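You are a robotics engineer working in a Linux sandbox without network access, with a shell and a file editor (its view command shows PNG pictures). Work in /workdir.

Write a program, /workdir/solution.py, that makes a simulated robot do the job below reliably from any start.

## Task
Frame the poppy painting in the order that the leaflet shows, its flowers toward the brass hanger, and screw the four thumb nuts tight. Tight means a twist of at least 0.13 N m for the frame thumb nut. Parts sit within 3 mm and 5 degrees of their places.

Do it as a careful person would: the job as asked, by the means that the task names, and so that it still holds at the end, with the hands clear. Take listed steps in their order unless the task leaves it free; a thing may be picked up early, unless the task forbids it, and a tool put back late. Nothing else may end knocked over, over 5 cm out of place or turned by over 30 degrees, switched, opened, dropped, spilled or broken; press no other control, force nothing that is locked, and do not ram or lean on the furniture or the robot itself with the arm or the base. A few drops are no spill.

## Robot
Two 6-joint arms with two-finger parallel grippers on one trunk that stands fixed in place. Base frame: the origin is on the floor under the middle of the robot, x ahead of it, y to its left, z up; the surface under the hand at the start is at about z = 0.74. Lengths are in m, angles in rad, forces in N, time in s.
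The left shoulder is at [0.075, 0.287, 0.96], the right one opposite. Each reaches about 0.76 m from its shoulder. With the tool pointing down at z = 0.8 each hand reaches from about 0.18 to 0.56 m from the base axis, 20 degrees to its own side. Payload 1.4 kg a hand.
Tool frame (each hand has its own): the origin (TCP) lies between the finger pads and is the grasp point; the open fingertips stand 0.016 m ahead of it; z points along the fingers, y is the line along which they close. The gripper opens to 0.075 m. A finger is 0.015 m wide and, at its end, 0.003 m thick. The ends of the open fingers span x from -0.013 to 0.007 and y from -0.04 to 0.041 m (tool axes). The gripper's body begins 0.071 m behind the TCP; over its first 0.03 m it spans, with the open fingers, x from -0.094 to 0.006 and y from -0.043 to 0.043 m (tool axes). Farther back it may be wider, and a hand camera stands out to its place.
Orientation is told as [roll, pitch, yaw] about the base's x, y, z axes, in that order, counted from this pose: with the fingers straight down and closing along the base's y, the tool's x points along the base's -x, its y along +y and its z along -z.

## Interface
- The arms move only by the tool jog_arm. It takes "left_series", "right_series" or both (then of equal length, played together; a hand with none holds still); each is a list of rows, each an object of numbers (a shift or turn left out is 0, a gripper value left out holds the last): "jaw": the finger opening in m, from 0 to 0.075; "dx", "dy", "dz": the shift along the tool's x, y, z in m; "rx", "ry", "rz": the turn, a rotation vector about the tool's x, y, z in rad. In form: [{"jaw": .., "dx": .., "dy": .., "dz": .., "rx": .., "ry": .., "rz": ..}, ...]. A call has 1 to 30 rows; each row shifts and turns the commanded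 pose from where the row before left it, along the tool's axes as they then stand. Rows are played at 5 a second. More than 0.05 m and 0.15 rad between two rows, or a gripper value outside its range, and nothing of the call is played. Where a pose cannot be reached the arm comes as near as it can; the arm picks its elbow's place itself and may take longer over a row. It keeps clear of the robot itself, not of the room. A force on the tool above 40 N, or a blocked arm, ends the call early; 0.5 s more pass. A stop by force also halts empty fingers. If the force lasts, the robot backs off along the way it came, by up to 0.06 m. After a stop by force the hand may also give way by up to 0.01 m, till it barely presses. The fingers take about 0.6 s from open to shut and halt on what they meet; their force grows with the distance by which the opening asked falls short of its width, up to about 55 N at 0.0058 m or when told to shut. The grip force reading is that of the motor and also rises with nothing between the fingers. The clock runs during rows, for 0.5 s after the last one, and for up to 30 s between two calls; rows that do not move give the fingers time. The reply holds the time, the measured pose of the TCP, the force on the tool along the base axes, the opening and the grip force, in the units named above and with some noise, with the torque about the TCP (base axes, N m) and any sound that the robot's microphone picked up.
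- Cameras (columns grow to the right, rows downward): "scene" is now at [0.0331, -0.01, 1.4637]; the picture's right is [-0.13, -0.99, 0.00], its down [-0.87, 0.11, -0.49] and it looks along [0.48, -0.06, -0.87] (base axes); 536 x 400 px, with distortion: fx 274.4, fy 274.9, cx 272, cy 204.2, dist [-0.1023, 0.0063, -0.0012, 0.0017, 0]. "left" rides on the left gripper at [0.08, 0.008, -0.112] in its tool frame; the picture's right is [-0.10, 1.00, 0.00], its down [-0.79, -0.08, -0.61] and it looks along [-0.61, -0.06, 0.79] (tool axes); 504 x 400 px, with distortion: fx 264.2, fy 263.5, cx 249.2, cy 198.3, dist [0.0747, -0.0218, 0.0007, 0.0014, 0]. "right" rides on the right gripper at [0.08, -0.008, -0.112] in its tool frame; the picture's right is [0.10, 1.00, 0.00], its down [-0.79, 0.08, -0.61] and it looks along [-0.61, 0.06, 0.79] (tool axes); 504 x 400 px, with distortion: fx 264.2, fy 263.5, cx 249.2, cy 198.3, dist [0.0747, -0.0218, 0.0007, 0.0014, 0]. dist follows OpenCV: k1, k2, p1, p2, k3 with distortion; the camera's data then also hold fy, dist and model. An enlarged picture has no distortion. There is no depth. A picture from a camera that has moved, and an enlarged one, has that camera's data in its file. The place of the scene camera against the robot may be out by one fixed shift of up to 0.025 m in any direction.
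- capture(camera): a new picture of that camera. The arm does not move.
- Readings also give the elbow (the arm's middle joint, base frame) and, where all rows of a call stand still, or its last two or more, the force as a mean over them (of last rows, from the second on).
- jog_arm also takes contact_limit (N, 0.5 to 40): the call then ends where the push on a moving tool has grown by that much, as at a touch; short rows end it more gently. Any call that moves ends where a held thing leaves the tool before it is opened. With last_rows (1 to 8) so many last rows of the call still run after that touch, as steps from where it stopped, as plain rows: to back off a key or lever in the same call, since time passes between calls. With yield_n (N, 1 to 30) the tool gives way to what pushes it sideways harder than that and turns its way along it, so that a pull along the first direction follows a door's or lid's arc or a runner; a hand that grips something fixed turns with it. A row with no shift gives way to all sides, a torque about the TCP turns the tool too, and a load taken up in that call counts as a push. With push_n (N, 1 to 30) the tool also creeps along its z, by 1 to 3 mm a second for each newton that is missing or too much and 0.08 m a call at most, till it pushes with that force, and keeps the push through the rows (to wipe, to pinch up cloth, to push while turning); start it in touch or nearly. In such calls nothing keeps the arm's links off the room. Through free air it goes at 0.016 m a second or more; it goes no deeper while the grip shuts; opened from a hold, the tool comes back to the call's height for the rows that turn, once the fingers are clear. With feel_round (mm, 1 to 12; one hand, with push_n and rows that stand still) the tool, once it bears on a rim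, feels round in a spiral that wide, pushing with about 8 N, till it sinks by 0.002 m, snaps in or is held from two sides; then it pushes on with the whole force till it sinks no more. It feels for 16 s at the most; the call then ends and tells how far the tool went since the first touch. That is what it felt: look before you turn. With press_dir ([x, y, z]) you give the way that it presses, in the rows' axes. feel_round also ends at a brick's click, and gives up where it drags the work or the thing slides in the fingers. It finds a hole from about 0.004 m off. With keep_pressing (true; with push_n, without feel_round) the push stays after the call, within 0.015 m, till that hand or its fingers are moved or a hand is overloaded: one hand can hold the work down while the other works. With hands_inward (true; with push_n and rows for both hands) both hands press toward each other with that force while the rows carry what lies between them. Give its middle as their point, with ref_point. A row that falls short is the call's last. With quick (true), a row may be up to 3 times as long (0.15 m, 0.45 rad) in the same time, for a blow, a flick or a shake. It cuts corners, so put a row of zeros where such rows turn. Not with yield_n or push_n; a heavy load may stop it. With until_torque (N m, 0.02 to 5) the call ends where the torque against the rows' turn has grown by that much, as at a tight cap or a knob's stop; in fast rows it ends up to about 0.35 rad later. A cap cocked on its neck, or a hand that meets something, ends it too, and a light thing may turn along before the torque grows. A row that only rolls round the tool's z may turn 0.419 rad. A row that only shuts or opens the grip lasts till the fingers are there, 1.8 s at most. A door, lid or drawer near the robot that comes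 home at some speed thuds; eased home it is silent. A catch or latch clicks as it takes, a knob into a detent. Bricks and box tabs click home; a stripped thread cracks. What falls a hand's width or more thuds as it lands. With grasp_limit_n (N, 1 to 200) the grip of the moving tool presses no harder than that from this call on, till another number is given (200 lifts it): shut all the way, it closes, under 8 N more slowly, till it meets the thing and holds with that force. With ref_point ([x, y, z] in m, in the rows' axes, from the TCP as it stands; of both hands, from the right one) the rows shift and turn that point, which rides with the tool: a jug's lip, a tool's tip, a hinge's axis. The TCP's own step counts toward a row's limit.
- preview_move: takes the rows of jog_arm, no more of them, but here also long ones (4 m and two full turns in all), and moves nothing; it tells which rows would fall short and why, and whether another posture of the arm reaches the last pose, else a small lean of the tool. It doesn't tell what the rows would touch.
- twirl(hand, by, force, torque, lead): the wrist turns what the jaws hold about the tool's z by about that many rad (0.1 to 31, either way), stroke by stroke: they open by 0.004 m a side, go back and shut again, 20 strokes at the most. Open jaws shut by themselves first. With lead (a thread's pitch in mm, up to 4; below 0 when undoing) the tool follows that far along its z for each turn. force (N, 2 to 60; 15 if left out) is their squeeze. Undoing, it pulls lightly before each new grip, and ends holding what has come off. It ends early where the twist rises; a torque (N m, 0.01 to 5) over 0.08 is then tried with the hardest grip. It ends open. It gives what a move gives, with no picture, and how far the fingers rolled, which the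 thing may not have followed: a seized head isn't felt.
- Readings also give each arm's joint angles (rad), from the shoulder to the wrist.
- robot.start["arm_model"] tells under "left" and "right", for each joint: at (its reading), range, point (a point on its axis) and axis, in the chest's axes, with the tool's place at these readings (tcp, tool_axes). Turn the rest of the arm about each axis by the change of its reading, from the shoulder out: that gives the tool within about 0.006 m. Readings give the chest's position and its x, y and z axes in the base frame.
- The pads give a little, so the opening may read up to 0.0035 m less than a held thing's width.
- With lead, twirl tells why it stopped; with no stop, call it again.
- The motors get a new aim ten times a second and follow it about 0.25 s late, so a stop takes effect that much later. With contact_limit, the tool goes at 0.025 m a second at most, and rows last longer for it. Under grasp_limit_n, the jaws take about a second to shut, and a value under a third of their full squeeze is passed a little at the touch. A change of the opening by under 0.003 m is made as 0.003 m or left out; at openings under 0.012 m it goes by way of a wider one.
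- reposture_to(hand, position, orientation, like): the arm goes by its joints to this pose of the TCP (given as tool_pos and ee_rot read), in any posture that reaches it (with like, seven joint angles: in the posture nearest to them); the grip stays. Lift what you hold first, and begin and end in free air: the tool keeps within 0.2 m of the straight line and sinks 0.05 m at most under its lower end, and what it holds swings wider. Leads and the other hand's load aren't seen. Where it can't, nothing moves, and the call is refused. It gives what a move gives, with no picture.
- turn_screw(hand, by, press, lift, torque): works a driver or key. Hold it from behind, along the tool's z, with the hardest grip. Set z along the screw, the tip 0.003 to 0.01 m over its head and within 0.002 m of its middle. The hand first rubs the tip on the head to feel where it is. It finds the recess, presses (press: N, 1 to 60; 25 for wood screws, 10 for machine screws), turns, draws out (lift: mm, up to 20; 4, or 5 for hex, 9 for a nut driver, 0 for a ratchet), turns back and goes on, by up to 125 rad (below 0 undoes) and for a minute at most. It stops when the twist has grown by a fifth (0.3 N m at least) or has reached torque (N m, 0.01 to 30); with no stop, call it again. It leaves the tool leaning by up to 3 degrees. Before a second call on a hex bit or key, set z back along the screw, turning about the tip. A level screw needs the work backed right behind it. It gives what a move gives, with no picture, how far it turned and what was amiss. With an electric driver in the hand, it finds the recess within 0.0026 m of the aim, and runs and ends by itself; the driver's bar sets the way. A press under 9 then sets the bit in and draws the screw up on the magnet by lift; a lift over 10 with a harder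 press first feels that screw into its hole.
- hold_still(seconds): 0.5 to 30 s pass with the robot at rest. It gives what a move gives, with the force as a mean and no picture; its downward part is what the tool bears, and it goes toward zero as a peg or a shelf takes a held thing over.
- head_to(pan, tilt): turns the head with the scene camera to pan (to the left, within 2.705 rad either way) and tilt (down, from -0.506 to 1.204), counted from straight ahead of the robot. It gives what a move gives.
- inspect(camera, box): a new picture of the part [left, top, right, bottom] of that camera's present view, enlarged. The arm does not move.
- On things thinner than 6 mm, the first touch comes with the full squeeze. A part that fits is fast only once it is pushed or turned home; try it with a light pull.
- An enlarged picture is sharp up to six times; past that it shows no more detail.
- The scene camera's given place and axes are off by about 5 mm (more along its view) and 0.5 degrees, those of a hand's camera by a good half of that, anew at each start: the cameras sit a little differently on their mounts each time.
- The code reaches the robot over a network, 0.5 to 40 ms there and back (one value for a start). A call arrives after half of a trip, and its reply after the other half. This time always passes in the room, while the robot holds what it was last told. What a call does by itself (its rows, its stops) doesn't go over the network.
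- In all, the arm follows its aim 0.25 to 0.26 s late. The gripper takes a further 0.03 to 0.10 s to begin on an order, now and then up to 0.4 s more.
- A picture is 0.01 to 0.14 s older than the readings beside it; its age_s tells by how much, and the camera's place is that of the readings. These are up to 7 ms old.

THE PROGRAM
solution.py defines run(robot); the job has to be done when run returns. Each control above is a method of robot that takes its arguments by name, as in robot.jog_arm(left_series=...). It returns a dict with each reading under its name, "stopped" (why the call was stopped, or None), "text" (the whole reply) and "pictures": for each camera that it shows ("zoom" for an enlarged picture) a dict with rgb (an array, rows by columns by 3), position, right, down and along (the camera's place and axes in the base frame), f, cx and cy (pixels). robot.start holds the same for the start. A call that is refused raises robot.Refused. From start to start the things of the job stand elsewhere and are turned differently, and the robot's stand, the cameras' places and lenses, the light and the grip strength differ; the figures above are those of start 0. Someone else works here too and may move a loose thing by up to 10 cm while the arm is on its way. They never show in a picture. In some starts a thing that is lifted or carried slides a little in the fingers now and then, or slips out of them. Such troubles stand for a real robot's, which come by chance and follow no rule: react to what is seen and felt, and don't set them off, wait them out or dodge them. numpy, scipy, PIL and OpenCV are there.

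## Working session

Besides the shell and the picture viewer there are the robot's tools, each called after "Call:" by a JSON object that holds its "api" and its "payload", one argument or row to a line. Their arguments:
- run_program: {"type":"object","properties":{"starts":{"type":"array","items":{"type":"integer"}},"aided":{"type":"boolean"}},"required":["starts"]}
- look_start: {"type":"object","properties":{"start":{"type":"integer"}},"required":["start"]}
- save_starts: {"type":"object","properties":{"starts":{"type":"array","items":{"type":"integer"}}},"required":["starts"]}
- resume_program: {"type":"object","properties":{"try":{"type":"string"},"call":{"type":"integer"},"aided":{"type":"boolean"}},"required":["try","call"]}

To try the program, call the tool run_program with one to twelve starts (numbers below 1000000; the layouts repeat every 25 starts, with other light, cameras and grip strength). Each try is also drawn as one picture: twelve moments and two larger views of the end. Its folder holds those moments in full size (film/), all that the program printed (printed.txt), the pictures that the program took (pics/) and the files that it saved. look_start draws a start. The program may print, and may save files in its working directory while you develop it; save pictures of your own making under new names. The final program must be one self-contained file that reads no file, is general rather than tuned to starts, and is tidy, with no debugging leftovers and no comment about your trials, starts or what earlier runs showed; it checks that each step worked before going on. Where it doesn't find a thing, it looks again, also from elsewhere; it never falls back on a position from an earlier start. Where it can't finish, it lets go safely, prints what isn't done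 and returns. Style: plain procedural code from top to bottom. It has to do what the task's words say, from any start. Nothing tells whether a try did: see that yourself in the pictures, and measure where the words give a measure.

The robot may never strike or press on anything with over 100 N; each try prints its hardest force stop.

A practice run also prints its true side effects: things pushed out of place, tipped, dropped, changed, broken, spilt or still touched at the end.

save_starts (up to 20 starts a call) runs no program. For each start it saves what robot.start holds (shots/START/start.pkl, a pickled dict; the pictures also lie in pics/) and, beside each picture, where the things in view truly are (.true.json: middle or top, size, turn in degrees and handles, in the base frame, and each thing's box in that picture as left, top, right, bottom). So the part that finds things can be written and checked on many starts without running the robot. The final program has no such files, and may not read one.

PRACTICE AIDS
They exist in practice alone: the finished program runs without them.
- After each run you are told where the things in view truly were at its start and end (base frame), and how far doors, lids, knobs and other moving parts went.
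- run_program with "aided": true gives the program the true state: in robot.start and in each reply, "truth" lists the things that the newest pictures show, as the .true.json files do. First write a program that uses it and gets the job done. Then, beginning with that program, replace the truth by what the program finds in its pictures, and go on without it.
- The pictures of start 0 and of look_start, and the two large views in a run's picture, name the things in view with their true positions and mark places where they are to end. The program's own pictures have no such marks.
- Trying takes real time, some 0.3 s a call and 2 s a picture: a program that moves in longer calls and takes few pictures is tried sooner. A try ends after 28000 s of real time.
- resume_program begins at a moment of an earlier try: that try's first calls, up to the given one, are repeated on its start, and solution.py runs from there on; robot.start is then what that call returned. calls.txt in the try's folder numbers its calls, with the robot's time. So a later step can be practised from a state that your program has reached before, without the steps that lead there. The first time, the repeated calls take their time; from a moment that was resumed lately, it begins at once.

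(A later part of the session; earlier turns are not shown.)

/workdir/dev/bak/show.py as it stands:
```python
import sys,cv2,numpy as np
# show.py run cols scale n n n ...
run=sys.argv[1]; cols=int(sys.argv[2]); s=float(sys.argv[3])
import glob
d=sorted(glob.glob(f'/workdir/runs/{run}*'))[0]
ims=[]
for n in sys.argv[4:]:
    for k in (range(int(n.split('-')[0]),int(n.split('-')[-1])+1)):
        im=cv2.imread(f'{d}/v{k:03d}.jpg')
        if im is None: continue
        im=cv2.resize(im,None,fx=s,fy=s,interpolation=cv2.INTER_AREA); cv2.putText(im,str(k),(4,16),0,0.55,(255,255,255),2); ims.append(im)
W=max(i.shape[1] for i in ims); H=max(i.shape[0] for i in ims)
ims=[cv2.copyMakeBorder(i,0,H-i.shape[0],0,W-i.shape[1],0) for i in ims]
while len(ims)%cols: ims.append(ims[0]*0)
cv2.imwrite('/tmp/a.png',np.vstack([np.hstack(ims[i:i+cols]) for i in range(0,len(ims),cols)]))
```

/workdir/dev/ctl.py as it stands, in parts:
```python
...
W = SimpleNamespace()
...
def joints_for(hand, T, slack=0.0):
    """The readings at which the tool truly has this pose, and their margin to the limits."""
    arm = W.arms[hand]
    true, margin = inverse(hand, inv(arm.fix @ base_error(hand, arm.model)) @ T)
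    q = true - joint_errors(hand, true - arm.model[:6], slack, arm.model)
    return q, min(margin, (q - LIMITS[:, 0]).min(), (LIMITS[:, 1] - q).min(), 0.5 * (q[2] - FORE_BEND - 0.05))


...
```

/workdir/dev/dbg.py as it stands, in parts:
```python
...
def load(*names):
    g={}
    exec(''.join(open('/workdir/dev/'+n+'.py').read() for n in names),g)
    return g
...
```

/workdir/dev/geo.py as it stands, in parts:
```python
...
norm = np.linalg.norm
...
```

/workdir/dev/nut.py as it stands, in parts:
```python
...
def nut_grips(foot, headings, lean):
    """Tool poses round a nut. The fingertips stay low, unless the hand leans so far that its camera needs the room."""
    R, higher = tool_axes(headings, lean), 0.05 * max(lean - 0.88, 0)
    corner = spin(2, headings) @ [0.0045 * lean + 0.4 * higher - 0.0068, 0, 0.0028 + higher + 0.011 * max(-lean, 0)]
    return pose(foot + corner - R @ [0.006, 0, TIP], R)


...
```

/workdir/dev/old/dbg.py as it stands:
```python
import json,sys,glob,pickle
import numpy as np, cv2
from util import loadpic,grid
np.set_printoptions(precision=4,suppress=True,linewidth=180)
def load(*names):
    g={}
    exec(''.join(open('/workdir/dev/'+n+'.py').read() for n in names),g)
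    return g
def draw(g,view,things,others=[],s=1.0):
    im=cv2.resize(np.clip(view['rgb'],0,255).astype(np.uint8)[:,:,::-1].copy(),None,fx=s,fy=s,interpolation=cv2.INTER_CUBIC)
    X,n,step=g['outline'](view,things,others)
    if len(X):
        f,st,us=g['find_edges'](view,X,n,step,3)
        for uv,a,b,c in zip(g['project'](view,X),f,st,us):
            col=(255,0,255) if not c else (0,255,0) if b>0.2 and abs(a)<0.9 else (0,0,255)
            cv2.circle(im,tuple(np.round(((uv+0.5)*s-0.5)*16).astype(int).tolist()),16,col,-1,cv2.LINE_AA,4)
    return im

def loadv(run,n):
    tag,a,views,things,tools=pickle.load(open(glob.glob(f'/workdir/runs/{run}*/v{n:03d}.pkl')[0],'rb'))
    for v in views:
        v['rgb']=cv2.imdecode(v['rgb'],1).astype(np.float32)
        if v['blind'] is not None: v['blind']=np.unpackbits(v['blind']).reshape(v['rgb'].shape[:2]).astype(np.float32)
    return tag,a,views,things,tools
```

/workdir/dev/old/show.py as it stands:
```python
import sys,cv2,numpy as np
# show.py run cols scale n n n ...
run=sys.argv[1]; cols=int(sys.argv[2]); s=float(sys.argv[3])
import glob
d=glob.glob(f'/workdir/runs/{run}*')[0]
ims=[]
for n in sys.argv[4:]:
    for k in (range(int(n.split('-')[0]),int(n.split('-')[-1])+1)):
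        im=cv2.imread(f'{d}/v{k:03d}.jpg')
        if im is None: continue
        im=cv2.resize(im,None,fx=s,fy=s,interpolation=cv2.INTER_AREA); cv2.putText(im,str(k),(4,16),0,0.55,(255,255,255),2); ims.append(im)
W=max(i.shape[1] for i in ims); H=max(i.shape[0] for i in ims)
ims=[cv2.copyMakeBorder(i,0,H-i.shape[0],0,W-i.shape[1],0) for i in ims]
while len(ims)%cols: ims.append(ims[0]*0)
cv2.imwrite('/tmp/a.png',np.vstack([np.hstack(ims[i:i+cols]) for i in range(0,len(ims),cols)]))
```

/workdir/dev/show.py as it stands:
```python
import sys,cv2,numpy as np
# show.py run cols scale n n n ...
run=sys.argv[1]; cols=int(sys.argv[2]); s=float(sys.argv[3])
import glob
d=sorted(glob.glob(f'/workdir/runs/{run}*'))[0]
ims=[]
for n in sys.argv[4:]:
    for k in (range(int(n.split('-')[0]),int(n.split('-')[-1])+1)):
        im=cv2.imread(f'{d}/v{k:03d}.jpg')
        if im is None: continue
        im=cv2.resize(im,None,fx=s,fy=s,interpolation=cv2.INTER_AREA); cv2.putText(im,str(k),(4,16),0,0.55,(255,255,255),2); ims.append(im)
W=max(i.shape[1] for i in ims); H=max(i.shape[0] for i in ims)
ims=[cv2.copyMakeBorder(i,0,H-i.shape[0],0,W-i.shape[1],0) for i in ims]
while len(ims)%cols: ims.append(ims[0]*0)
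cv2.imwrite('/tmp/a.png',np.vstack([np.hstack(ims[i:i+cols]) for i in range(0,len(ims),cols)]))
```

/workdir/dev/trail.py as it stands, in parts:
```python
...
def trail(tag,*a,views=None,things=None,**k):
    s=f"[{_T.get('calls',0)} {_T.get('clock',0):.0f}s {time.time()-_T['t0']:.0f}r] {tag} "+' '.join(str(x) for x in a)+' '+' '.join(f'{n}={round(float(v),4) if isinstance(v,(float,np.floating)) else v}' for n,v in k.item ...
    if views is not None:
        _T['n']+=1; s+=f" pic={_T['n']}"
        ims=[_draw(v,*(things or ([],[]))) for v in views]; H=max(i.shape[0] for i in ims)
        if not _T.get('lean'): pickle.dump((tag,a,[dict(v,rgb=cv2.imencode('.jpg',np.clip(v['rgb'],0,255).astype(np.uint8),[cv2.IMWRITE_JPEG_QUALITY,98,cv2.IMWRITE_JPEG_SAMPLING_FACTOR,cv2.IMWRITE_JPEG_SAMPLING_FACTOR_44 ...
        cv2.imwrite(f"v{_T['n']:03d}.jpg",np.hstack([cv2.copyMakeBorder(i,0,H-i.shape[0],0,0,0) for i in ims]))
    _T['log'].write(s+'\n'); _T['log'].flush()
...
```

```bash
cd /workdir/dev; python3 show.py 048_start136 4 0.7 446-449 461-464 487-490; cat kin.py | head -60; sed -n 858,876p ../runs/048_start136/calls.txt | cut -c1-200; grep -n "" ../runs/048_start136/trail.txt | awk -F'[][ ]' '$2>=855 && $2<=880' | cut -c1-170 | head -30
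```

```text
# ---------------------------------------------------------------- the arms

SIDE = {'left': 1.0, 'right': -1.0}
LIMITS = np.array([[-2.583, 3.019], [-1.535, 2.059], [0.035, 3.054], [-1.535, 1.535], [0.035, 3.106], [-2.059, 2.059]])
UPPER, FORE, FORE_BEND = 0.264, np.hypot(0.06, 0.245), np.arctan2(0.06, 0.245)
WRIST_TO_TCP = np.array([0.044, 0.0, 0.1663])


def shoulder(hand):
    return np.array([0.06, 0.3 * SIDE[hand], 0.96])


def spin(axis, a):
    """Turns about one of the axes, for an angle or an array of angles."""
    i, j = (axis + 1) % 3, (axis + 2) % 3
    R = np.zeros(np.shape(a) + (3, 3))
    R[..., axis, axis] = 1
    R[..., i, i] = R[..., j, j] = np.cos(a)
    R[..., j, i] = np.sin(a)
    R[..., i, j] = -R[..., j, i]
    return R


def chain(hand, q):
    """The tool's pose, and a point and the axis of each joint, for one or many sets of joint angles."""
    m, q = -SIDE[hand], np.moveaxis(q, -1, 0)
    R = spin(2, m * q[0])
    p = shoulder(hand) + 0.02 * R[..., 0]
    points, axes = [p - 0.02 * R[..., 0]], [m * R[..., 2]]
    for angle, link in zip(q[1:4], ([0, 0, UPPER], [-0.06, 0, 0.245], [0, 0, 0.074])):
        points.append(p)
        axes.append(R[..., 1])
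        R = R @ spin(1, angle)
        p = p + R @ link
    axes.append(m * R[..., 0])
    R = R @ spin(0, m * (q[4] - np.pi / 2)) @ spin(2, m * q[5])
    return pose(p + R @ WRIST_TO_TCP, R), np.array(points + [p, p]), np.array(axes + [m * R[..., 2]])


def forward(hand, q):
    return chain(hand, q)[0]


def jacobian(hand, q):
    T, points, axes = chain(hand, q)
    return np.vstack([np.cross(axes, T[:3, 3] - points).T, axes.T])


def inverse(hand, T):
    """Joint angles for one or many tool poses, and how far they stay from the limits (below 0: out of reach)."""
    m = -SIDE[hand]
    x, y, z = np.moveaxis(T[..., :3, 3] - T[..., :3, :3] @ WRIST_TO_TCP - shoulder(hand), -1, 0)
    swing = np.arctan2(y, x)
    L = spin(2, -swing) @ T[..., :3, :3]
    side = np.arccos(np.clip(m * L[..., 1, 2], -1, 1))
    pitch = np.arctan2(L[..., 0, 2], L[..., 2, 2]) % (2 * np.pi)
    rest = spin(0, m * (np.pi / 2 - side)) @ spin(1, -pitch) @ L
    u, w = np.hypot(x, y) - 0.02 - 0.074 * np.sin(pitch), z - 0.074 * np.cos(pitch)
    d = np.hypot(u, w)
858 1359.6 s jog_arm
859 1359.6 s inspect
860 1360.9 s jog_arm
861 1362.1 s jog_arm
862 1364.5 s jog_arm
863 1364.5 s inspect
864 1366.9 s jog_arm
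865 1367.0 s inspect
866 1368.2 s jog_arm
867 1368.2 s inspect
868 1369.1 s jog_arm
869 1370.6 s jog_arm
870 1370.6 s inspect
871 1373.1 s jog_arm
872 1373.1 s inspect
873 1374.8 s jog_arm
874 1374.8 s inspect
875 1378.8 s jog_arm
876 1380.2 s jog_arm
868:[855 1354s 2078r] pin [-0.4  0.4  0. ] score=0.8722 pic=442
869:[857 1357s 2081r] pin [ 0.3 -0.2  0. ] score=0.8664 pic=443
870:[857 1357s 2081r] over stud [ 0.15 -0.19  0.06 -3.23  1.66  1.32] 
871:[858 1360s 2084r] ON STUD 0.0004 -5.509387527269164 [ 0.59  0.48 -5.24] 
872:[859 1360s 2085r] TRUE nut [0.487, -0.007, 0.787] yaw 165.0 tilt 0 [0.78, 0.793] back [ 536. -102.] 80.0 
873:[861 1362s 2087r] MARK nut2_on call 861 
874:[861 1362s 2087r] SCREW 0 0.26 2.525731076716688 -1.2267268150711206 
875:[861 1362s 2087r] travel right [487.59  -0.99 865.58] lift=0.0 room=0.002 margin=0.2423
876:[863 1364s 2088r] nut seen [ 0.16  1.74 -3.38] clarity=0.9944 score=1.0219 pic=444
877:[865 1367s 2090r] nut seen [-1.8  -0.33 -0.07] clarity=0.9611 score=1.0399 pic=445
878:[867 1368s 2091r] nut seen [-0.55 -0.33  0.18] clarity=0.9528 score=1.0426 pic=446
879:[868 1369s 2094r] straddle [  5.08   4.45   7.19  17.57 -14.64   1.98] 
880:[870 1371s 2097r] nut seen [-7.04 29.61 23.21] clarity=0.6889 score=0.8792 pic=447
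881:[872 1373s 2105r] nut seen [  9.25   9.64 -11.27] clarity=0.0 score=0.0 pic=448
882:[874 1375s 2110r] nut seen [-25.89  21.43 -35.21] clarity=0.0 score=0.0 pic=449
883:[874 1375s 2110r] shifts [0. 0. 0. 0. 0. 0. 0. 0. 0. 0. 0. 0.] 
884:[875 1379s 2113r] jaw 0.0 0.022 29.2 
885:[875 1379s 2113r] SETBACK the fingers did not close on the part 
886:[875 1379s 2113r] MARK setback1 call 875 
887:[878 1383s 2118r] travel right [ 190. -470. 1000.] lift=0.0 room=0.002 margin=0.2822
```

View /tmp/a.png

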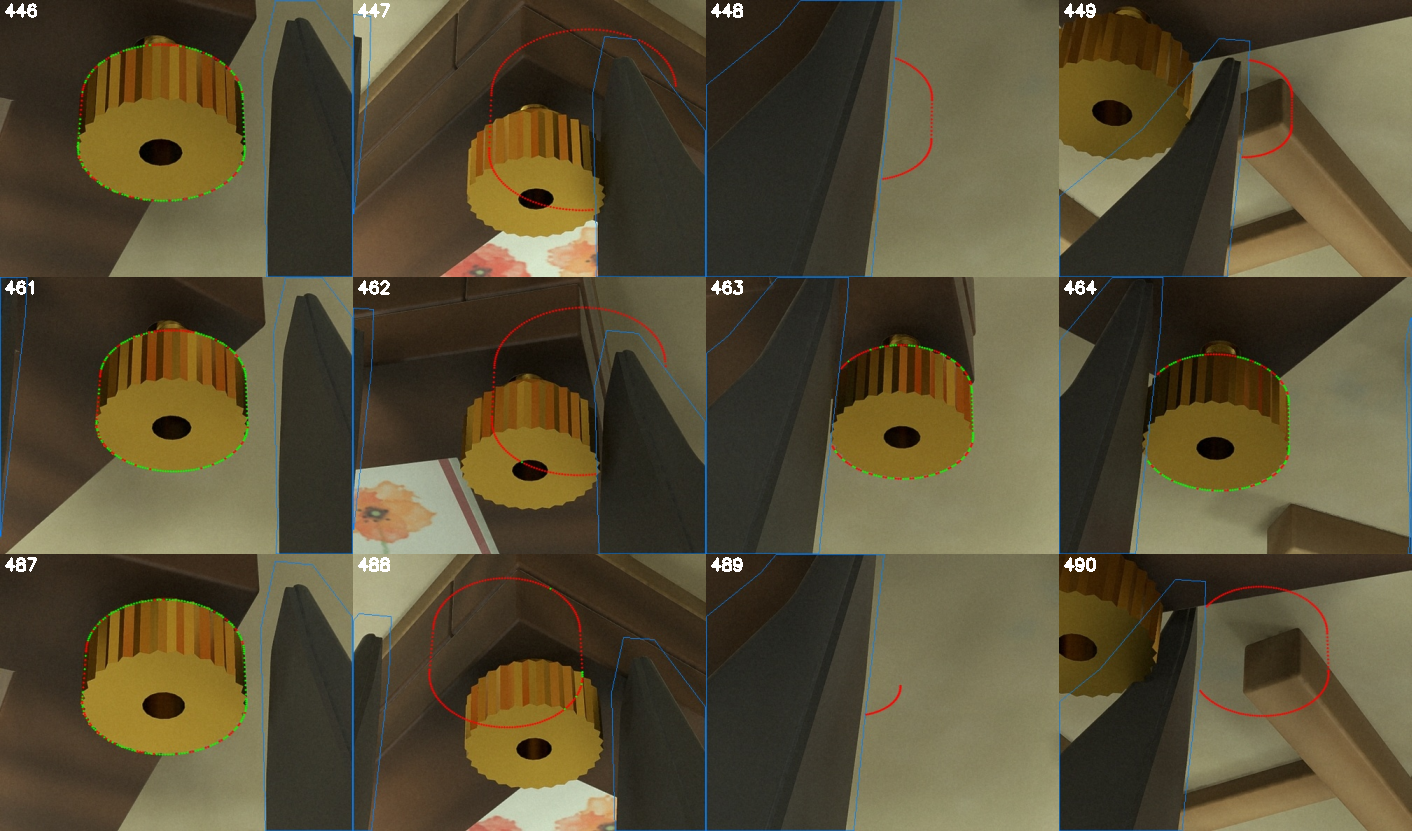

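```bash
cd /workdir/dev; sed -n 60,75p kin.py; cat > t55.py <<'E'
from dbg import *
import pickle,os,re
g=load('geo','kin','vis','ctl','plan','act','find','shove','lay','nut')
g['trail']=lambda *a,**k:None
globals().update(g)
rows=[]
for d in sorted(glob.glob('/workdir/runs/04[058]*')):
    L=open(d+'/trail.txt').read().split('\n')
    ms=sorted(glob.glob(d+'/mark_nut*_on.pkl'))
    if not ms: continue
    vars(W).update(pickle.load(open(ms[-1],'rb'))[0]); W.arms['right'].fix=np.eye(4)
    for i,l in enumerate(L):
        m=re.search(r'SCREW (\d) ([\d.]+) ([-\d.]+) ([-\d.]+)',l)
        if not m: continue
        p=np.array([float(x) for x in re.search(r'right \[([^\]]*)\]',L[i+1])[1].split()])/1000
        lean,first,last=map(float,m.groups()[1:])
        st=[x for x in L[i:i+8] if 'straddle' in x]; sh=[x for x in L[i:i+13] if 'shifts' in x]
        if not sh: continue
        st=np.array([float(x) for x in re.search(r'straddle \[([^\]]*)\]',st[0])[1].split()])
        sh=np.linalg.norm(np.array([float(x) for x in re.search(r'shifts \[([^\]]*)\]',sh[0])[1].split()]).reshape(4,3),axis=1)
        qs=np.array([joints_for('right',nut_grips(np.r_[p[:2],0.78],h,lean))[0] for h in np.linspace(last,first,4)])
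        rows.append((np.degrees(qs[1,3]),d[-8:],p[:2].round(3),np.degrees(qs[1]).round(),'j4',np.degrees(qs[:,3]).round(),'miss %.1f'%np.linalg.norm(st[:3]),sh.round(1)))
rows.sort(key=lambda r:-r[0])
for r in rows[:22]: print(*r[1:])
print()
rows.sort(key=lambda r:-r[3][0])
for r in rows[:16]: print(*r[1:])
E
python3 t55.py
```

```text
    d = np.hypot(u, w)
    elbow = np.arccos(np.clip((d * d - UPPER ** 2 - FORE ** 2) / (2 * UPPER * FORE), -1, 1))
    lean = np.arctan2(u, w) - np.arctan2(FORE * np.sin(elbow), UPPER + FORE * np.cos(elbow))
    q = np.stack([m * swing, lean, elbow + FORE_BEND, pitch - lean - elbow - FORE_BEND, side,
                  m * np.arctan2(rest[..., 1, 0], rest[..., 0, 0])], -1)
    return q, np.minimum(np.minimum(q - LIMITS[:, 0], LIMITS[:, 1] - q).min(-1), 10 * (UPPER + FORE - d))


def tool_axes(heading, lean, roll=0.0):
    """Fingers that lean from straight down toward a heading; with no roll they close on a level line."""
    return spin(2, heading) @ spin(1, -lean) @ DOWN @ spin(2, roll)


def read_pose(reply, hand):
    return pose(reply[hand + '_tool_pos'], Rotation.from_euler('xyz', reply[hand + '_ee_rot']).as_matrix() @ DOWN)

start133 [0.457 0.007] [37. 59. 57. 55. 97. 33.] j4 [81. 55. 56. 81.] miss 2.4 [10.5  0.   1.8  0. ]
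start133 [0.456 0.008] [37. 59. 57. 55. 97. 33.] j4 [81. 55. 56. 81.] miss 1.5 [11.3  0.   2.6  6.3]
start133 [0.456 0.008] [37. 58. 57. 55. 97. 33.] j4 [80. 55. 56. 81.] miss 5.1 [8.9 0.  2.8 7.7]
start133 [0.456 0.008] [37. 58. 57. 55. 97. 33.] j4 [80. 55. 56. 81.] miss 2.8 [8.8 0.  2.1 0. ]
start133 [0.456 0.008] [37. 58. 57. 55. 97. 33.] j4 [80. 55. 56. 81.] miss 3.4 [9.6 0.  1.4 0. ]
start114 [ 0.545 -0.155] [16. 62. 52. 55. 93. 26.] j4 [71. 55. 55. 71.] miss 1.5 [0.8 0.  1.2 1.7]
start101 [ 0.495 -0.051] [30. 59. 56. 55. 97. 35.] j4 [77. 55. 54. 77.] miss 3.8 [2.  0.  2.5 3.2]
start114 [0.461 0.002] [36. 60. 55. 54. 93. 31.] j4 [75. 54. 54. 75.] miss 12.3 [3.7 0.  1.9 3.2]
start139 [0.446 0.041] [40. 59. 57. 54. 94. 36.] j4 [80. 54. 54. 80.] miss 2.9 [3.1 0.  2.1 3.5]
start151 [0.336 0.137] [56. 57. 59. 54. 97. 37.] j4 [79. 54. 54. 80.] miss 3.6 [2.8 0.  2.1 4.8]
start134 [ 0.474 -0.015] [33. 58. 58. 54. 97. 36.] j4 [79. 54. 53. 78.] miss 1.7 [2.3 0.  4.1 4.2]
start114 [0.431 0.028] [40. 58. 59. 54. 95. 39.] j4 [80. 54. 53. 79.] miss 4.5 [3.1 0.  2.1 3.5]
start138 [ 0.546 -0.111] [21. 59. 56. 53. 98. 40.] j4 [77. 53. 53. 76.] miss 2.6 [2.2 0.  2.  2.1]
start129 [0.419 0.078] [48. 59. 55. 53. 98. 34.] j4 [76. 53. 53. 75.] miss 5.9 [1.6 0.  3.4 3.7]
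start113 [ 0.551 -0.131] [20. 59. 56. 53. 97. 37.] j4 [74. 53. 53. 73.] miss 2.9 [1.  0.  1.8 3. ]
start125 [ 0.557 -0.148] [ 19.  59.  56.  52. 100.  30.] j4 [75. 52. 52. 74.] miss 2.4 [1.6 0.  1.7 2.7]
start126 [0.35  0.113] [55. 56. 62. 52. 97. 36.] j4 [77. 52. 53. 80.] miss 3.3 [3.8 0.  3.3 6.1]
start118 [ 0.464 -0.01 ] [35. 57. 61. 52. 97. 38.] j4 [77. 52. 53. 80.] miss 1.1 [2.2 0.  2.8 4.1]
start118 [ 0.533 -0.154] [17. 57. 61. 52. 97. 38.] j4 [77. 52. 53. 79.] miss 3.2 [1.5 0.  2.7 2.4]
start116 [0.421 0.063] [45. 59. 55. 52. 96. 26.] j4 [71. 52. 52. 71.] miss 2.9 [1.8 0.  2.  2.9]
start125 [ 0.558 -0.147] [19. 59. 56. 52. 99. 27.] j4 [73. 52. 52. 74.] miss 3.4 [1.3 0.  1.8 2.4]
start116 [ 0.534 -0.117] [21. 59. 57. 51. 97. 30.] j4 [74. 51. 51. 74.] miss 2.7 [2.6 0.  1.3 2.6]

start123 [0.308 0.138] [59. 54. 64. 49. 97. 36.] j4 [75. 49. 49. 75.] miss 1.8 [3.3 0.  2.3 5.4]
start123 [0.312 0.117] [58. 50. 71. 45. 97. 36.] j4 [69. 45. 46. 70.] miss 1.9 [3.7 0.  4.3 6.9]
start148 [0.328 0.114] [57. 50. 72. 45. 97. 36.] j4 [69. 45. 45. 69.] miss 0.9 [4.1 0.  4.4 6.6]
start123 [0.317 0.11 ] [57. 50. 73. 45. 97. 36.] j4 [69. 45. 45. 69.] miss 0.5 [3.7 0.  1.5 4.9]
start151 [0.336 0.137] [56. 57. 59. 54. 97. 37.] j4 [79. 54. 54. 80.] miss 3.6 [2.8 0.  2.1 4.8]
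start134 [0.318 0.114] [56. 52. 69. 49. 97. 37.] j4 [73. 49. 48. 72.] miss 1.7 [2.8 0.  3.3 5. ]
start126 [0.35  0.113] [55. 56. 62. 52. 97. 36.] j4 [77. 52. 53. 80.] miss 3.3 [3.8 0.  3.3 6.1]
start101 [0.34  0.102] [55. 55. 63. 51. 96. 36.] j4 [76. 51. 53. 78.] miss 0.3 [3.6 0.  3.2 6.2]
start148 [0.334 0.093] [55. 47. 78. 43. 97. 36.] j4 [66. 43. 43. 66.] miss 4.4 [4.1 0.  4.  7. ]
start146 [0.333 0.109] [54. 55. 63. 51. 97. 33.] j4 [76. 51. 51. 75.] miss 3.4 [3.1 0.  2.6 5.2]
start151 [0.327 0.099] [54. 48. 77. 45. 97. 37.] j4 [67. 45. 46. 68.] miss 1.3 [2.5 0.  2.5 4.6]
start126 [0.338 0.073] [53. 46. 80. 44. 97. 37.] j4 [66. 44. 44. 66.] miss 2.2 [3.3 0.  1.8 3.8]
start101 [0.338 0.057] [52. 46. 80. 44. 97. 36.] j4 [66. 44. 45. 68.] miss 2.4 [3.6 0.  1.9 4.9]
start120 [0.372 0.079] [ 51.  57.  59.  51. 100.  35.] j4 [78. 51. 50. 76.] miss 1.1 [2.9 0.  3.1 5.2]
start117 [0.376 0.082] [51. 50. 72. 43. 97. 36.] j4 [66. 43. 43. 67.] miss 0.7 [2.6 0.  2.3 4.2]
start105 [0.374 0.073] [50. 53. 67. 48. 97. 36.] j4 [73. 48. 48. 73.] miss 2.2 [2.3 0.  2.7 4.3]
```

```bash
cd /workdir/dev && wc -l *.py | tail -50 && cat nut.py
```

```text
    17 p3.py
     6 p4.py
     6 p5.py
     6 p6.py
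    20 p7.py
    11 p8.py
     7 p9.py
   213 plan.py
    10 res.py
    77 shove.py
    15 show.py
    19 strip.py
    11 t1.py
    27 t10.py
    12 t11.py
    25 t12.py
    13 t13.py
    27 t14.py
     7 t15.py
    21 t16.py
    19 t17.py
    16 t18.py
    18 t19.py
    66 t2.py
    25 t20.py
    11 t21.py
    51 t3.py
    22 t30.py
    36 t31.py
    25 t4.py
    10 t40.py
     6 t41.py
    23 t42.py
    17 t43.py
    15 t44.py
    15 t5.py
    23 t50.py
    18 t51.py
    20 t52.py
    17 t53.py
    12 t54.py
    27 t55.py
    19 t6.py
    34 t7.py
    25 t8.py
    12 t9.py
    73 trail.py
    31 util.py
   409 vis.py
  5459 total


# ---------------------------------------------------------------- the nuts

NUT_JAW, NUT_LEAN = 0.04, 0.26
HEADINGS = np.radians(np.arange(-150, 151, 5))
LEANS = (NUT_LEAN, 0.38, 0.5, 0.1, -0.05, 0.62, 0.74, 0.82, 0.88, 0.92, 0.95, 0.98)
SWINGS = {1: list(zip(LEANS, LEANS)), -1: [(-0.5, 0.9), (0.9, -0.5)],
          0: [(-0.2, 0.8), (0.1, 0.88), (0.7, -0.2), (0.4, -0.45), (0.9, 0.0), (-0.45, 0.5), (0.2, -0.5), (0.1, 0.1), (0.5, 0.5)]}
PITCH, FREE_TURNS, SEATED, MOST_TURNS = 0.0008, 5.2, 5.9, 12
TIGHT = 0.22


def nut_grips(foot, headings, lean):
    """Tool poses round a nut. The fingertips stay low, unless the hand leans so far that its camera needs the room."""
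    R, higher = tool_axes(headings, lean), 0.05 * max(lean - 0.88, 0)
    corner = spin(2, headings) @ [0.0045 * lean + 0.4 * higher - 0.0068, 0, 0.0028 + higher + 0.011 * max(-lean, 0)]
    return pose(foot + corner - R @ [0.006, 0, TIP], R)


def foot_of(T):
    """The point under a nut from which its grips are reckoned."""
    return apply(T, NUT_MIDDLE) - (NUT_MIDDLE if T[2, 2] > -0.5 else NUT_H * UP - NUT_MIDDLE)


def nut_pick(hand, name, things):
    """The best way to straddle a nut: its ease, the tool's pose, the width, and the leans to take and to set it down with.

    One that lies on its rim is taken along its axis, to be swung upright. Failing that it is taken by its faces.
    """
    T, best = W.parts[name]['T'], SimpleNamespace(score=0.0)
    headings, on_rim = bearing(hand, foot_of(T)) + HEADINGS, abs(T[2, 2]) < 0.5
    ahead, offsets = spin(2, headings)[..., 0], np.array([0, -1, 1, -2, 2])[:1 + 4 * on_rim, None] * 0.0022
    for lean, later in SWINGS[round(T[2, 2])]:
        low = nut_grips(foot_of(T) + offsets[..., None] * ahead, headings, lean)
        askew = (ahead @ T[:3, 2]) ** 2 / 2 if later == lean else on_rim - np.sign(later - lean) * ahead @ T[:3, 2]
        score = np.minimum(ease(hand, [(low, NUT_JAW, things), (shifted(low, 0.06 * UP), NUT_JAW, things)]), 1 - askew / 0.04)
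        k = (np.minimum(score, 0.7) - 0.1 * np.abs(HEADINGS) - 10 * askew - 30 * np.abs(offsets)).argmax()
        if score.flat[k] > best.score:
            best = SimpleNamespace(score=score.flat[k], grip=low.reshape(-1, 4, 4)[k], lean=lean, later=later,
                                   width=NUT_H if on_rim and later == lean else 2 * NUT_R)
        if best.score > 0.4:
            break
    return best


def widest_stroke(hand, foot, things):
    """The lean, and the first and last heading, of the longest turn that the hand can make round a nut."""
    headings, best = bearing(hand, foot) + HEADINGS, (0.0, 0.0, 0.0)
    for lean in LEANS[:3]:
        able = ease(hand, [(nut_grips(foot, headings, lean), NUT_JAW, things)]) > 0.15
        for first, last in np.flatnonzero(np.diff(np.r_[0, able, 0])).reshape(-1, 2):
            if headings[last - 1] - headings[first] > best[1] - best[2] + 0.3:
                best = (lean, headings[last - 1], headings[first])
    return best


def see_nut(hand, T, reach):
    """How far a nut is from a pose, as the hand's camera shows it. None if it does not show.

    The top of an upright nut also tells its distance, unless it is seen from a low angle.
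    """
    top = apply(T, NUT_H * UP)
    view = enlarge(hand, top + SQUARE * (reach + 0.012))
    ray = top - view['T'][:3, 3]
    rough, score = match_nut(view, [T], reach)
    if T[2, 2] < 0.5 or -ray[2] < 0.33 * norm(ray):
        trail('nut outline', gap(T, rough)[:3] * 1000, score=score, views=[view], things=([part('nut', rough)], []))
        return gap(T, rough)[:3] if score > 0.55 else None
    near = apply(rough, NUT_H * UP) if reach > 0.01 else top
    seen, clarity = find_nut(view, find_nut(view, near, min(reach, 0.008))[0], 0.004)
    trail('nut seen', (seen - top) * 1000, clarity=clarity, score=score, views=[view], things=([part('nut', pose(seen - NUT_H * UP))], []))
    return seen - top if clarity > 0.7 and norm(seen - top) < reach + 0.012 else None


def sight_nut(hand, T, reach):
    """Make the hand's pose agree with a nut's. Returns whether the nut shows."""
    shift = see_nut(hand, T, reach)
    if shift is not None:
        W.arms[hand].fix = pose(-shift) @ W.arms[hand].fix
    return shift is not None


def straddle(hand, T, grip):
    """Bring the open fingers down to a grip, on either side of a nut at the pose T."""
    use(hand)
    travel(hand, shifted(grip, 0.065 * UP), NUT_JAW)
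    if not sight_nut(hand, T, 0.02):
        raise Setback('a nut is not where it was')
    for height in (0.016, 0.002):
        line(hand, shifted(grip, height * UP), 0.007)
        take_up_miss(hand, 0.8)
        sight_nut(hand, T, 0.008)
    line(hand, grip, 0.003)
    trail('straddle', miss_of(hand, grip) * 1000)


def touch_down(hand, T):
    """Lower the tool to a pose and on, until what it holds bears on something."""
    line(hand, T, 0.003)
    heights = [tool(hand)[2, 3]]
    while len(heights) < 3 or heights[-3] - heights[-1] > 0.0018:
        if len(heights) > 9:
            raise Setback('the nut meets nothing where it is put down')
        rise(hand, -0.003, 0.002)
        heights.append(tool(hand)[2, 3])
        trail('down', (heights[-2] - heights[-1]) * 1000)


def lift_nut(hand, name, pick):
    arm = W.arms[hand]
    straddle(hand, W.parts[name]['T'], pick.grip)
    grasp(hand, pick.width, 25)
    load = inv(tool(hand)) @ W.parts[name]['T']
    arm.load = (name, shifted(load, [0, -apply(load, NUT_MIDDLE)[1], 0]))
    rise(hand, 0.05)


def fetch(hand, name, pick):
    """Bring a nut to a free place within easy reach. A change of the lean turns it toward upright on the way."""
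    things = obstacles([name])
    places = np.r_[place_of(name)[:2], TABLE] + lattice((0.35, 0.025), (0.25, 0.025), (0, 1))
    places = places[(np.abs(reach_to(hand, places) - 0.44) < 0.08) & (np.abs(places[:, 1]) < 0.4)]
    places = places[distance(places + 0.005 * UP, things, 0.05) > 0.035][:, None]
    turns = np.arange(-3, 4) * 0.5
    headings = np.array([bearing(hand, place[0]) + turns for place in places])
    score = ease(hand, [(shifted(nut_grips(places, headings, angle), up * UP), NUT_JAW, things)
                        for angle in (pick.later, NUT_LEAN) for up in (0, 0.06)])
    merit = np.minimum(score, 0.6) - norm(places - place_of(name), axis=-1) - 0.05 * np.abs(turns)
    i, j = np.unravel_index(merit.argmax(), merit.shape)
    trail('FETCH', name, pick.lean, pick.later, places[i] * 1000, turns[j], score[i, j])
    if score[i, j] <= 0:
        raise Setback('there is no room to put a nut down')
    lift_nut(hand, name, pick)
    grip = nut_grips(places[i, 0], headings[i, j], pick.later)
    travel(hand, shifted(grip, 0.04 * UP))
    touch_down(hand, shifted(grip, 0.005 * UP))
    W.arms[hand].load = None
    set_jaw(hand, NUT_JAW, 3)
    rise(hand, 0.06)
    survey()


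def take_nut(hand):
    """Pick up a loose nut. Those near the frame go first, as they would be in the way."""
    for _ in range(6):
        picks = {name: nut_pick(hand, name, obstacles([name])) for name in loose_nuts()}
        names = [name for name in picks if picks[name].score > 0]
        if not names:
            raise Setback('no loose nut is within reach')
        name = min(names, key=lambda name: (picks[name].lean != NUT_LEAN) + norm(place_of(name) - place_of('back')))
        trail('NUT', name, place_of(name) * 1000, W.parts[name]['T'][:3, 2], picks[name].score, picks[name].lean, picks[name].later)
        if picks[name].lean == NUT_LEAN:
            return lift_nut(hand, name, picks[name])
        fetch(hand, name, picks[name])
    raise Setback('a nut could not be set upright within easy reach')


def measure_nut(hand):
    """See how the held nut sits in the fingers, taking its height as known. Returns how far it has moved there."""
    arm = W.arms[hand]
    name, shift = arm.load[0], see_nut(hand, pose(place_of(arm.load[0])), 0.008)
    if shift is None:
        return 0.0
    ray = place_of(name) + NUT_H * UP + shift - (tool(hand) @ arm.camera)[:3, 3]
    shift -= ray * shift[2] / ray[2]
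    W.parts[name]['T'] = pose(place_of(name) + shift)
    hold(hand, name)
    trail('nut in hand', shift * 1000)
    return norm(shift)


def stud_approach(hand, k, B, things):
    """The ease of bringing a nut to a stud, the heading for it and the way from there to a spot on the frame."""
    foot = apply(B, SQUARE[k] * [STUD_X, STUD_Y, 0] + FRAME_TOP * UP)
    besides = (SQUARE[k] * [[-0.03, -0.003, 0], [-0.003, -0.03, 0]]) @ B[:3, :3].T
    headings = bearing(hand, foot) + HEADINGS
    low = nut_grips(foot, headings, NUT_LEAN)
    score = ease(hand, [(shifted(low, up * UP + aside), NUT_JAW, things) for up in (0.005, 0.045) for aside in (0, besides[:, None])])
    i, j = np.unravel_index((np.minimum(score, 0.7) - 0.1 * np.abs(HEADINGS)).argmax(), score.shape)
    return score[i, j], headings[j], besides[i]


def put_nut(hand, k):
    """Touch the frame with the held nut to learn its height, then slip it over a stud and let go."""
    arm, seen = W.arms[hand], [False]
    name, (_, heading, beside) = arm.load[0], stud_approach(hand, k, W.parts['back']['T'], obstacles(['back'] + held()))
    R, ahead = tool_axes(heading, NUT_LEAN), rz(heading)[:, 0]

    def over(height, aside):
        return pose(stud(k, height) + aside - R @ arm.load[1][:3, 3], R)

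    def foot():
        """The height of the nut's foot. Under pressure the links take up a sixth of what the readings fall short."""
        return place_of(name)[2] - TABLE + (tool(hand)[2, 3] - intended(hand)[2, 3]) / 6

    def sight_stud():
        view = enlarge(hand, stud(k) + SQUARE * 0.03)
        shift, score = find_pin(view, stud(k), STUD_R, STUD_H - FRAME_TOP, 0.009)
        trail('pin', shift * 1000, score=score, views=[view], things=([dict(W.parts['back'], T=shifted(W.parts['back']['T'], shift))], []))
        seen.append(score > 0.6)
        if seen[-1]:
            arm.fix = pose(-shift) @ arm.fix

    def learn_height():
        line(hand, over(STUD_H + 0.015, beside), 0.008)
        line(hand, over(FRAME_TOP + 0.012, beside), 0.008)
        take_up_miss(hand)
        touch_down(hand, over(FRAME_TOP, beside))
        trail('touch', (foot() - FRAME_TOP) * 1000, (tool(hand)[2, 3] - intended(hand)[2, 3]) * 1000)
        arm.fix = pose((FRAME_TOP - foot()) * UP) @ arm.fix
        line(hand, over(STUD_H + 0.015, beside), 0.008)

    travel(hand, over(STUD_H + 0.025, beside))
    for along in 0.0004 + 0.0012 * np.array([0, 1, -1, 0, 2, -2, 0.5, -0.5, 1.5, -1.5]):
        def goal():
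            return over(STUD_H + 0.017, along * ahead)

        def miss():
            return norm(miss_of(hand, goal(), arm.load[1][:3, 3])[:2]) if seen[-1] else 1.0

        if not seen[-1]:
            first_sight(hand, 'back')
        if measure_nut(hand) > 0.0015 or not seen[-1]:
            learn_height()
        settle(hand, goal, 0.012 * UP, lambda: miss() < 0.0006, sight_stud)
        trail('over stud', miss_of(hand, goal(), arm.load[1][:3, 3]) * 1000)
        if miss() > 0.002:
            continue
        carry_loads()
        rise(hand, STUD_H - 0.011 - foot(), 0.003)
        trail('ON STUD', round(along, 4), (foot() - STUD_H) * 1000, (place_of(name) - stud(k, STUD_H)) * 1000)
        true_nut(stud(k), k)
        if -0.0082 < foot() - STUD_H < -0.003:
            break
        rise(hand, 0.025, 0.008)
    else:
        put_back(hand)
        raise Setback('the nut does not go over its stud')
    arm.load = None
    set_jaw(hand, NUT_JAW, 3)
    del W.parts[name]
    rise(hand, 0.03)


def screw(hand, k):
    """Run a nut down in light strokes. Then turn it with the hardest grip, bit by bit, until the wrist feels it tight.

    At the end the hand also presses down a little, so that the frame does not turn along.
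    """
    arm = W.arms[hand]
    lean, first, last = widest_stroke(hand, stud(k), obstacles(['back']))
    trail('SCREW', k, lean, first, last)
    if first - last < 1.0:
        raise Setback('there is no room to turn a nut')
    marks, shifts = np.linspace(last, first, 4), np.zeros((4, 3))

    def foot():
        return stud(k) + UP * max(0.005 - PITCH * W.turned.get(k, 0) / (2 * np.pi), 0)

    def sweep(start, end, step, jaw=None, lower=0.0):
        headings = np.linspace(start, end, int(abs(end - start) / step) + 2)[1:]
        feet = foot() - lower * UP + np.column_stack([np.interp(headings, marks, shift) for shift in shifts.T])
        return through(hand, nut_grips(feet, headings, lean), jaw, quick=step > 0.12)

    def look(i):
        shift = see_nut(hand, pose(foot() + shifts[i]), 0.008)
        return np.zeros(3) if shift is None else shift

    def twist():
        """How much more the wrist feels than in free turning. A high value is read three times."""
        felt = [arm.twist - np.clip(np.median(free), 0.05, 0.12)]
        free.append(arm.twist)
        while felt[0] > TIGHT - 0.05 and len(felt) < 3:
            set_jaw(hand, 0.0, 1)
            felt.append(felt[0] + arm.twist - free[-1])
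        trail('TURN', k, '%.2f' % (W.turned[k] / 2 / np.pi), now, twist=arm.twist, rise=np.array(felt), jaw=arm.jaw, F=_T['last'][hand + '_contact_force'])
        return np.mean(felt)

    straddle(hand, pose(foot()), nut_grips(foot(), marks[1], lean))
    W.turned.setdefault(k, 0.0)
    note_nuts()
    for i, j in ((1, 0), (0, 2), (2, 3)):
        sweep(marks[i], marks[j], 0.3)
        shifts[j] += look(j)
    trail('shifts', shifts.ravel() * 1000)
    now, free, twists = first, [0.08], [0.0] * 8
    while k not in W.tight:
        if W.turned[k] > MOST_TURNS * 2 * np.pi:
            del W.turned[k]
            note_nuts()
            raise Setback('a nut has not caught its thread')
        if now < first:
            sweep(now, first, 0.36, NUT_JAW)
            shifts += look(3)
        hard = W.turned[k] > FREE_TURNS * 2 * np.pi - 0.5
        grasp(hand, 2 * NUT_R, 200 if hard else 8)
        now, stop = first, None
        while now > last + 0.05 and k not in W.tight and not stop:
            seating = W.turned[k] > SEATED * 2 * np.pi
            step = min(0.16 if seating else 0.3 if hard else np.inf, now - last)
            stop = sweep(now, now - step, 0.1 if hard else 0.3, lower=0.007 if seating else 0.002 * (W.turned[k] == 0))
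            now, W.turned[k] = now - step, W.turned[k] + step
            twists.append(twist() if hard else 0.0)
            if twists[-1] > TIGHT or min(twists[-4:]) > TIGHT - 0.05:
                W.tight.append(k)
            elif min(twists[-8:]) > 0.07:
                raise Setback('the frame turns along with a nut')
        set_jaw(hand, NUT_JAW, 2)
        true_nut(stud(k), k)
    rise(hand, 0.05)


def fasten(hand):
    """Put a nut on one more stud and screw it tight. If no bare stud or no nut can be got at, slide the frame first."""
    bare = [k for k in range(4) if k not in W.tight]

    def stroke(k, B):
        foot, things = apply(B, SQUARE[k] * [STUD_X, STUD_Y, 0] + FRAME_TOP * UP), obstacles(['back'] + held())
        _, first, last = widest_stroke(hand, foot, things)
        return (first - last) * (stud_approach(hand, k, B, things)[0] > 0.25)

    def blocked(B):
        """For each loose nut, whether the hand cannot get at it."""
        frame = [dict(W.parts['back'], T=B)]
        return [nut_pick(hand, name, obstacles([name, 'back']) + frame).score <= 0 for name in loose_nuts()]

    def ending(poses):
        far = np.maximum(reach_to(hand, apply_each(poses, SQUARE[bare] * [STUD_X, STUD_Y, 0])) - 0.5, 0)
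        nuts = apply_each(inv(poses), np.reshape([place_of(name) for name in loose_nuts()], (-1, 3)))
        room = norm(np.maximum(np.abs(nuts[..., :2]) - [FRAME_X, FRAME_Y], 0), axis=-1)
        return 20 * far.min(-1) + np.minimum(6 * far, 0.25 + far).sum(-1) + 8 * np.maximum(0.06 - room, 0).sum(-1)

    started, B = [k for k in bare if k in W.turned], W.parts['back']['T']
    if not (started or held()) and (max(stroke(k, B) for k in bare) < 2.4 or all(blocked(B))):
        slide_back(ending, lambda B: 0.05 * sum(4 - stroke(k, B) for k in bare) + 0.5 * np.mean(blocked(B) or 0))
    k = max(started or bare, key=lambda k: stroke(k, W.parts['back']['T']))
    if not started:
        if not held():
            take_nut(hand)
        mark(f'nut{len(W.tight)}_held')
        put_nut(hand, k)
        mark(f'nut{len(W.tight)}_on')
    screw(hand, k)
    mark(f'nut{len(W.tight) - 1}_tight')
```

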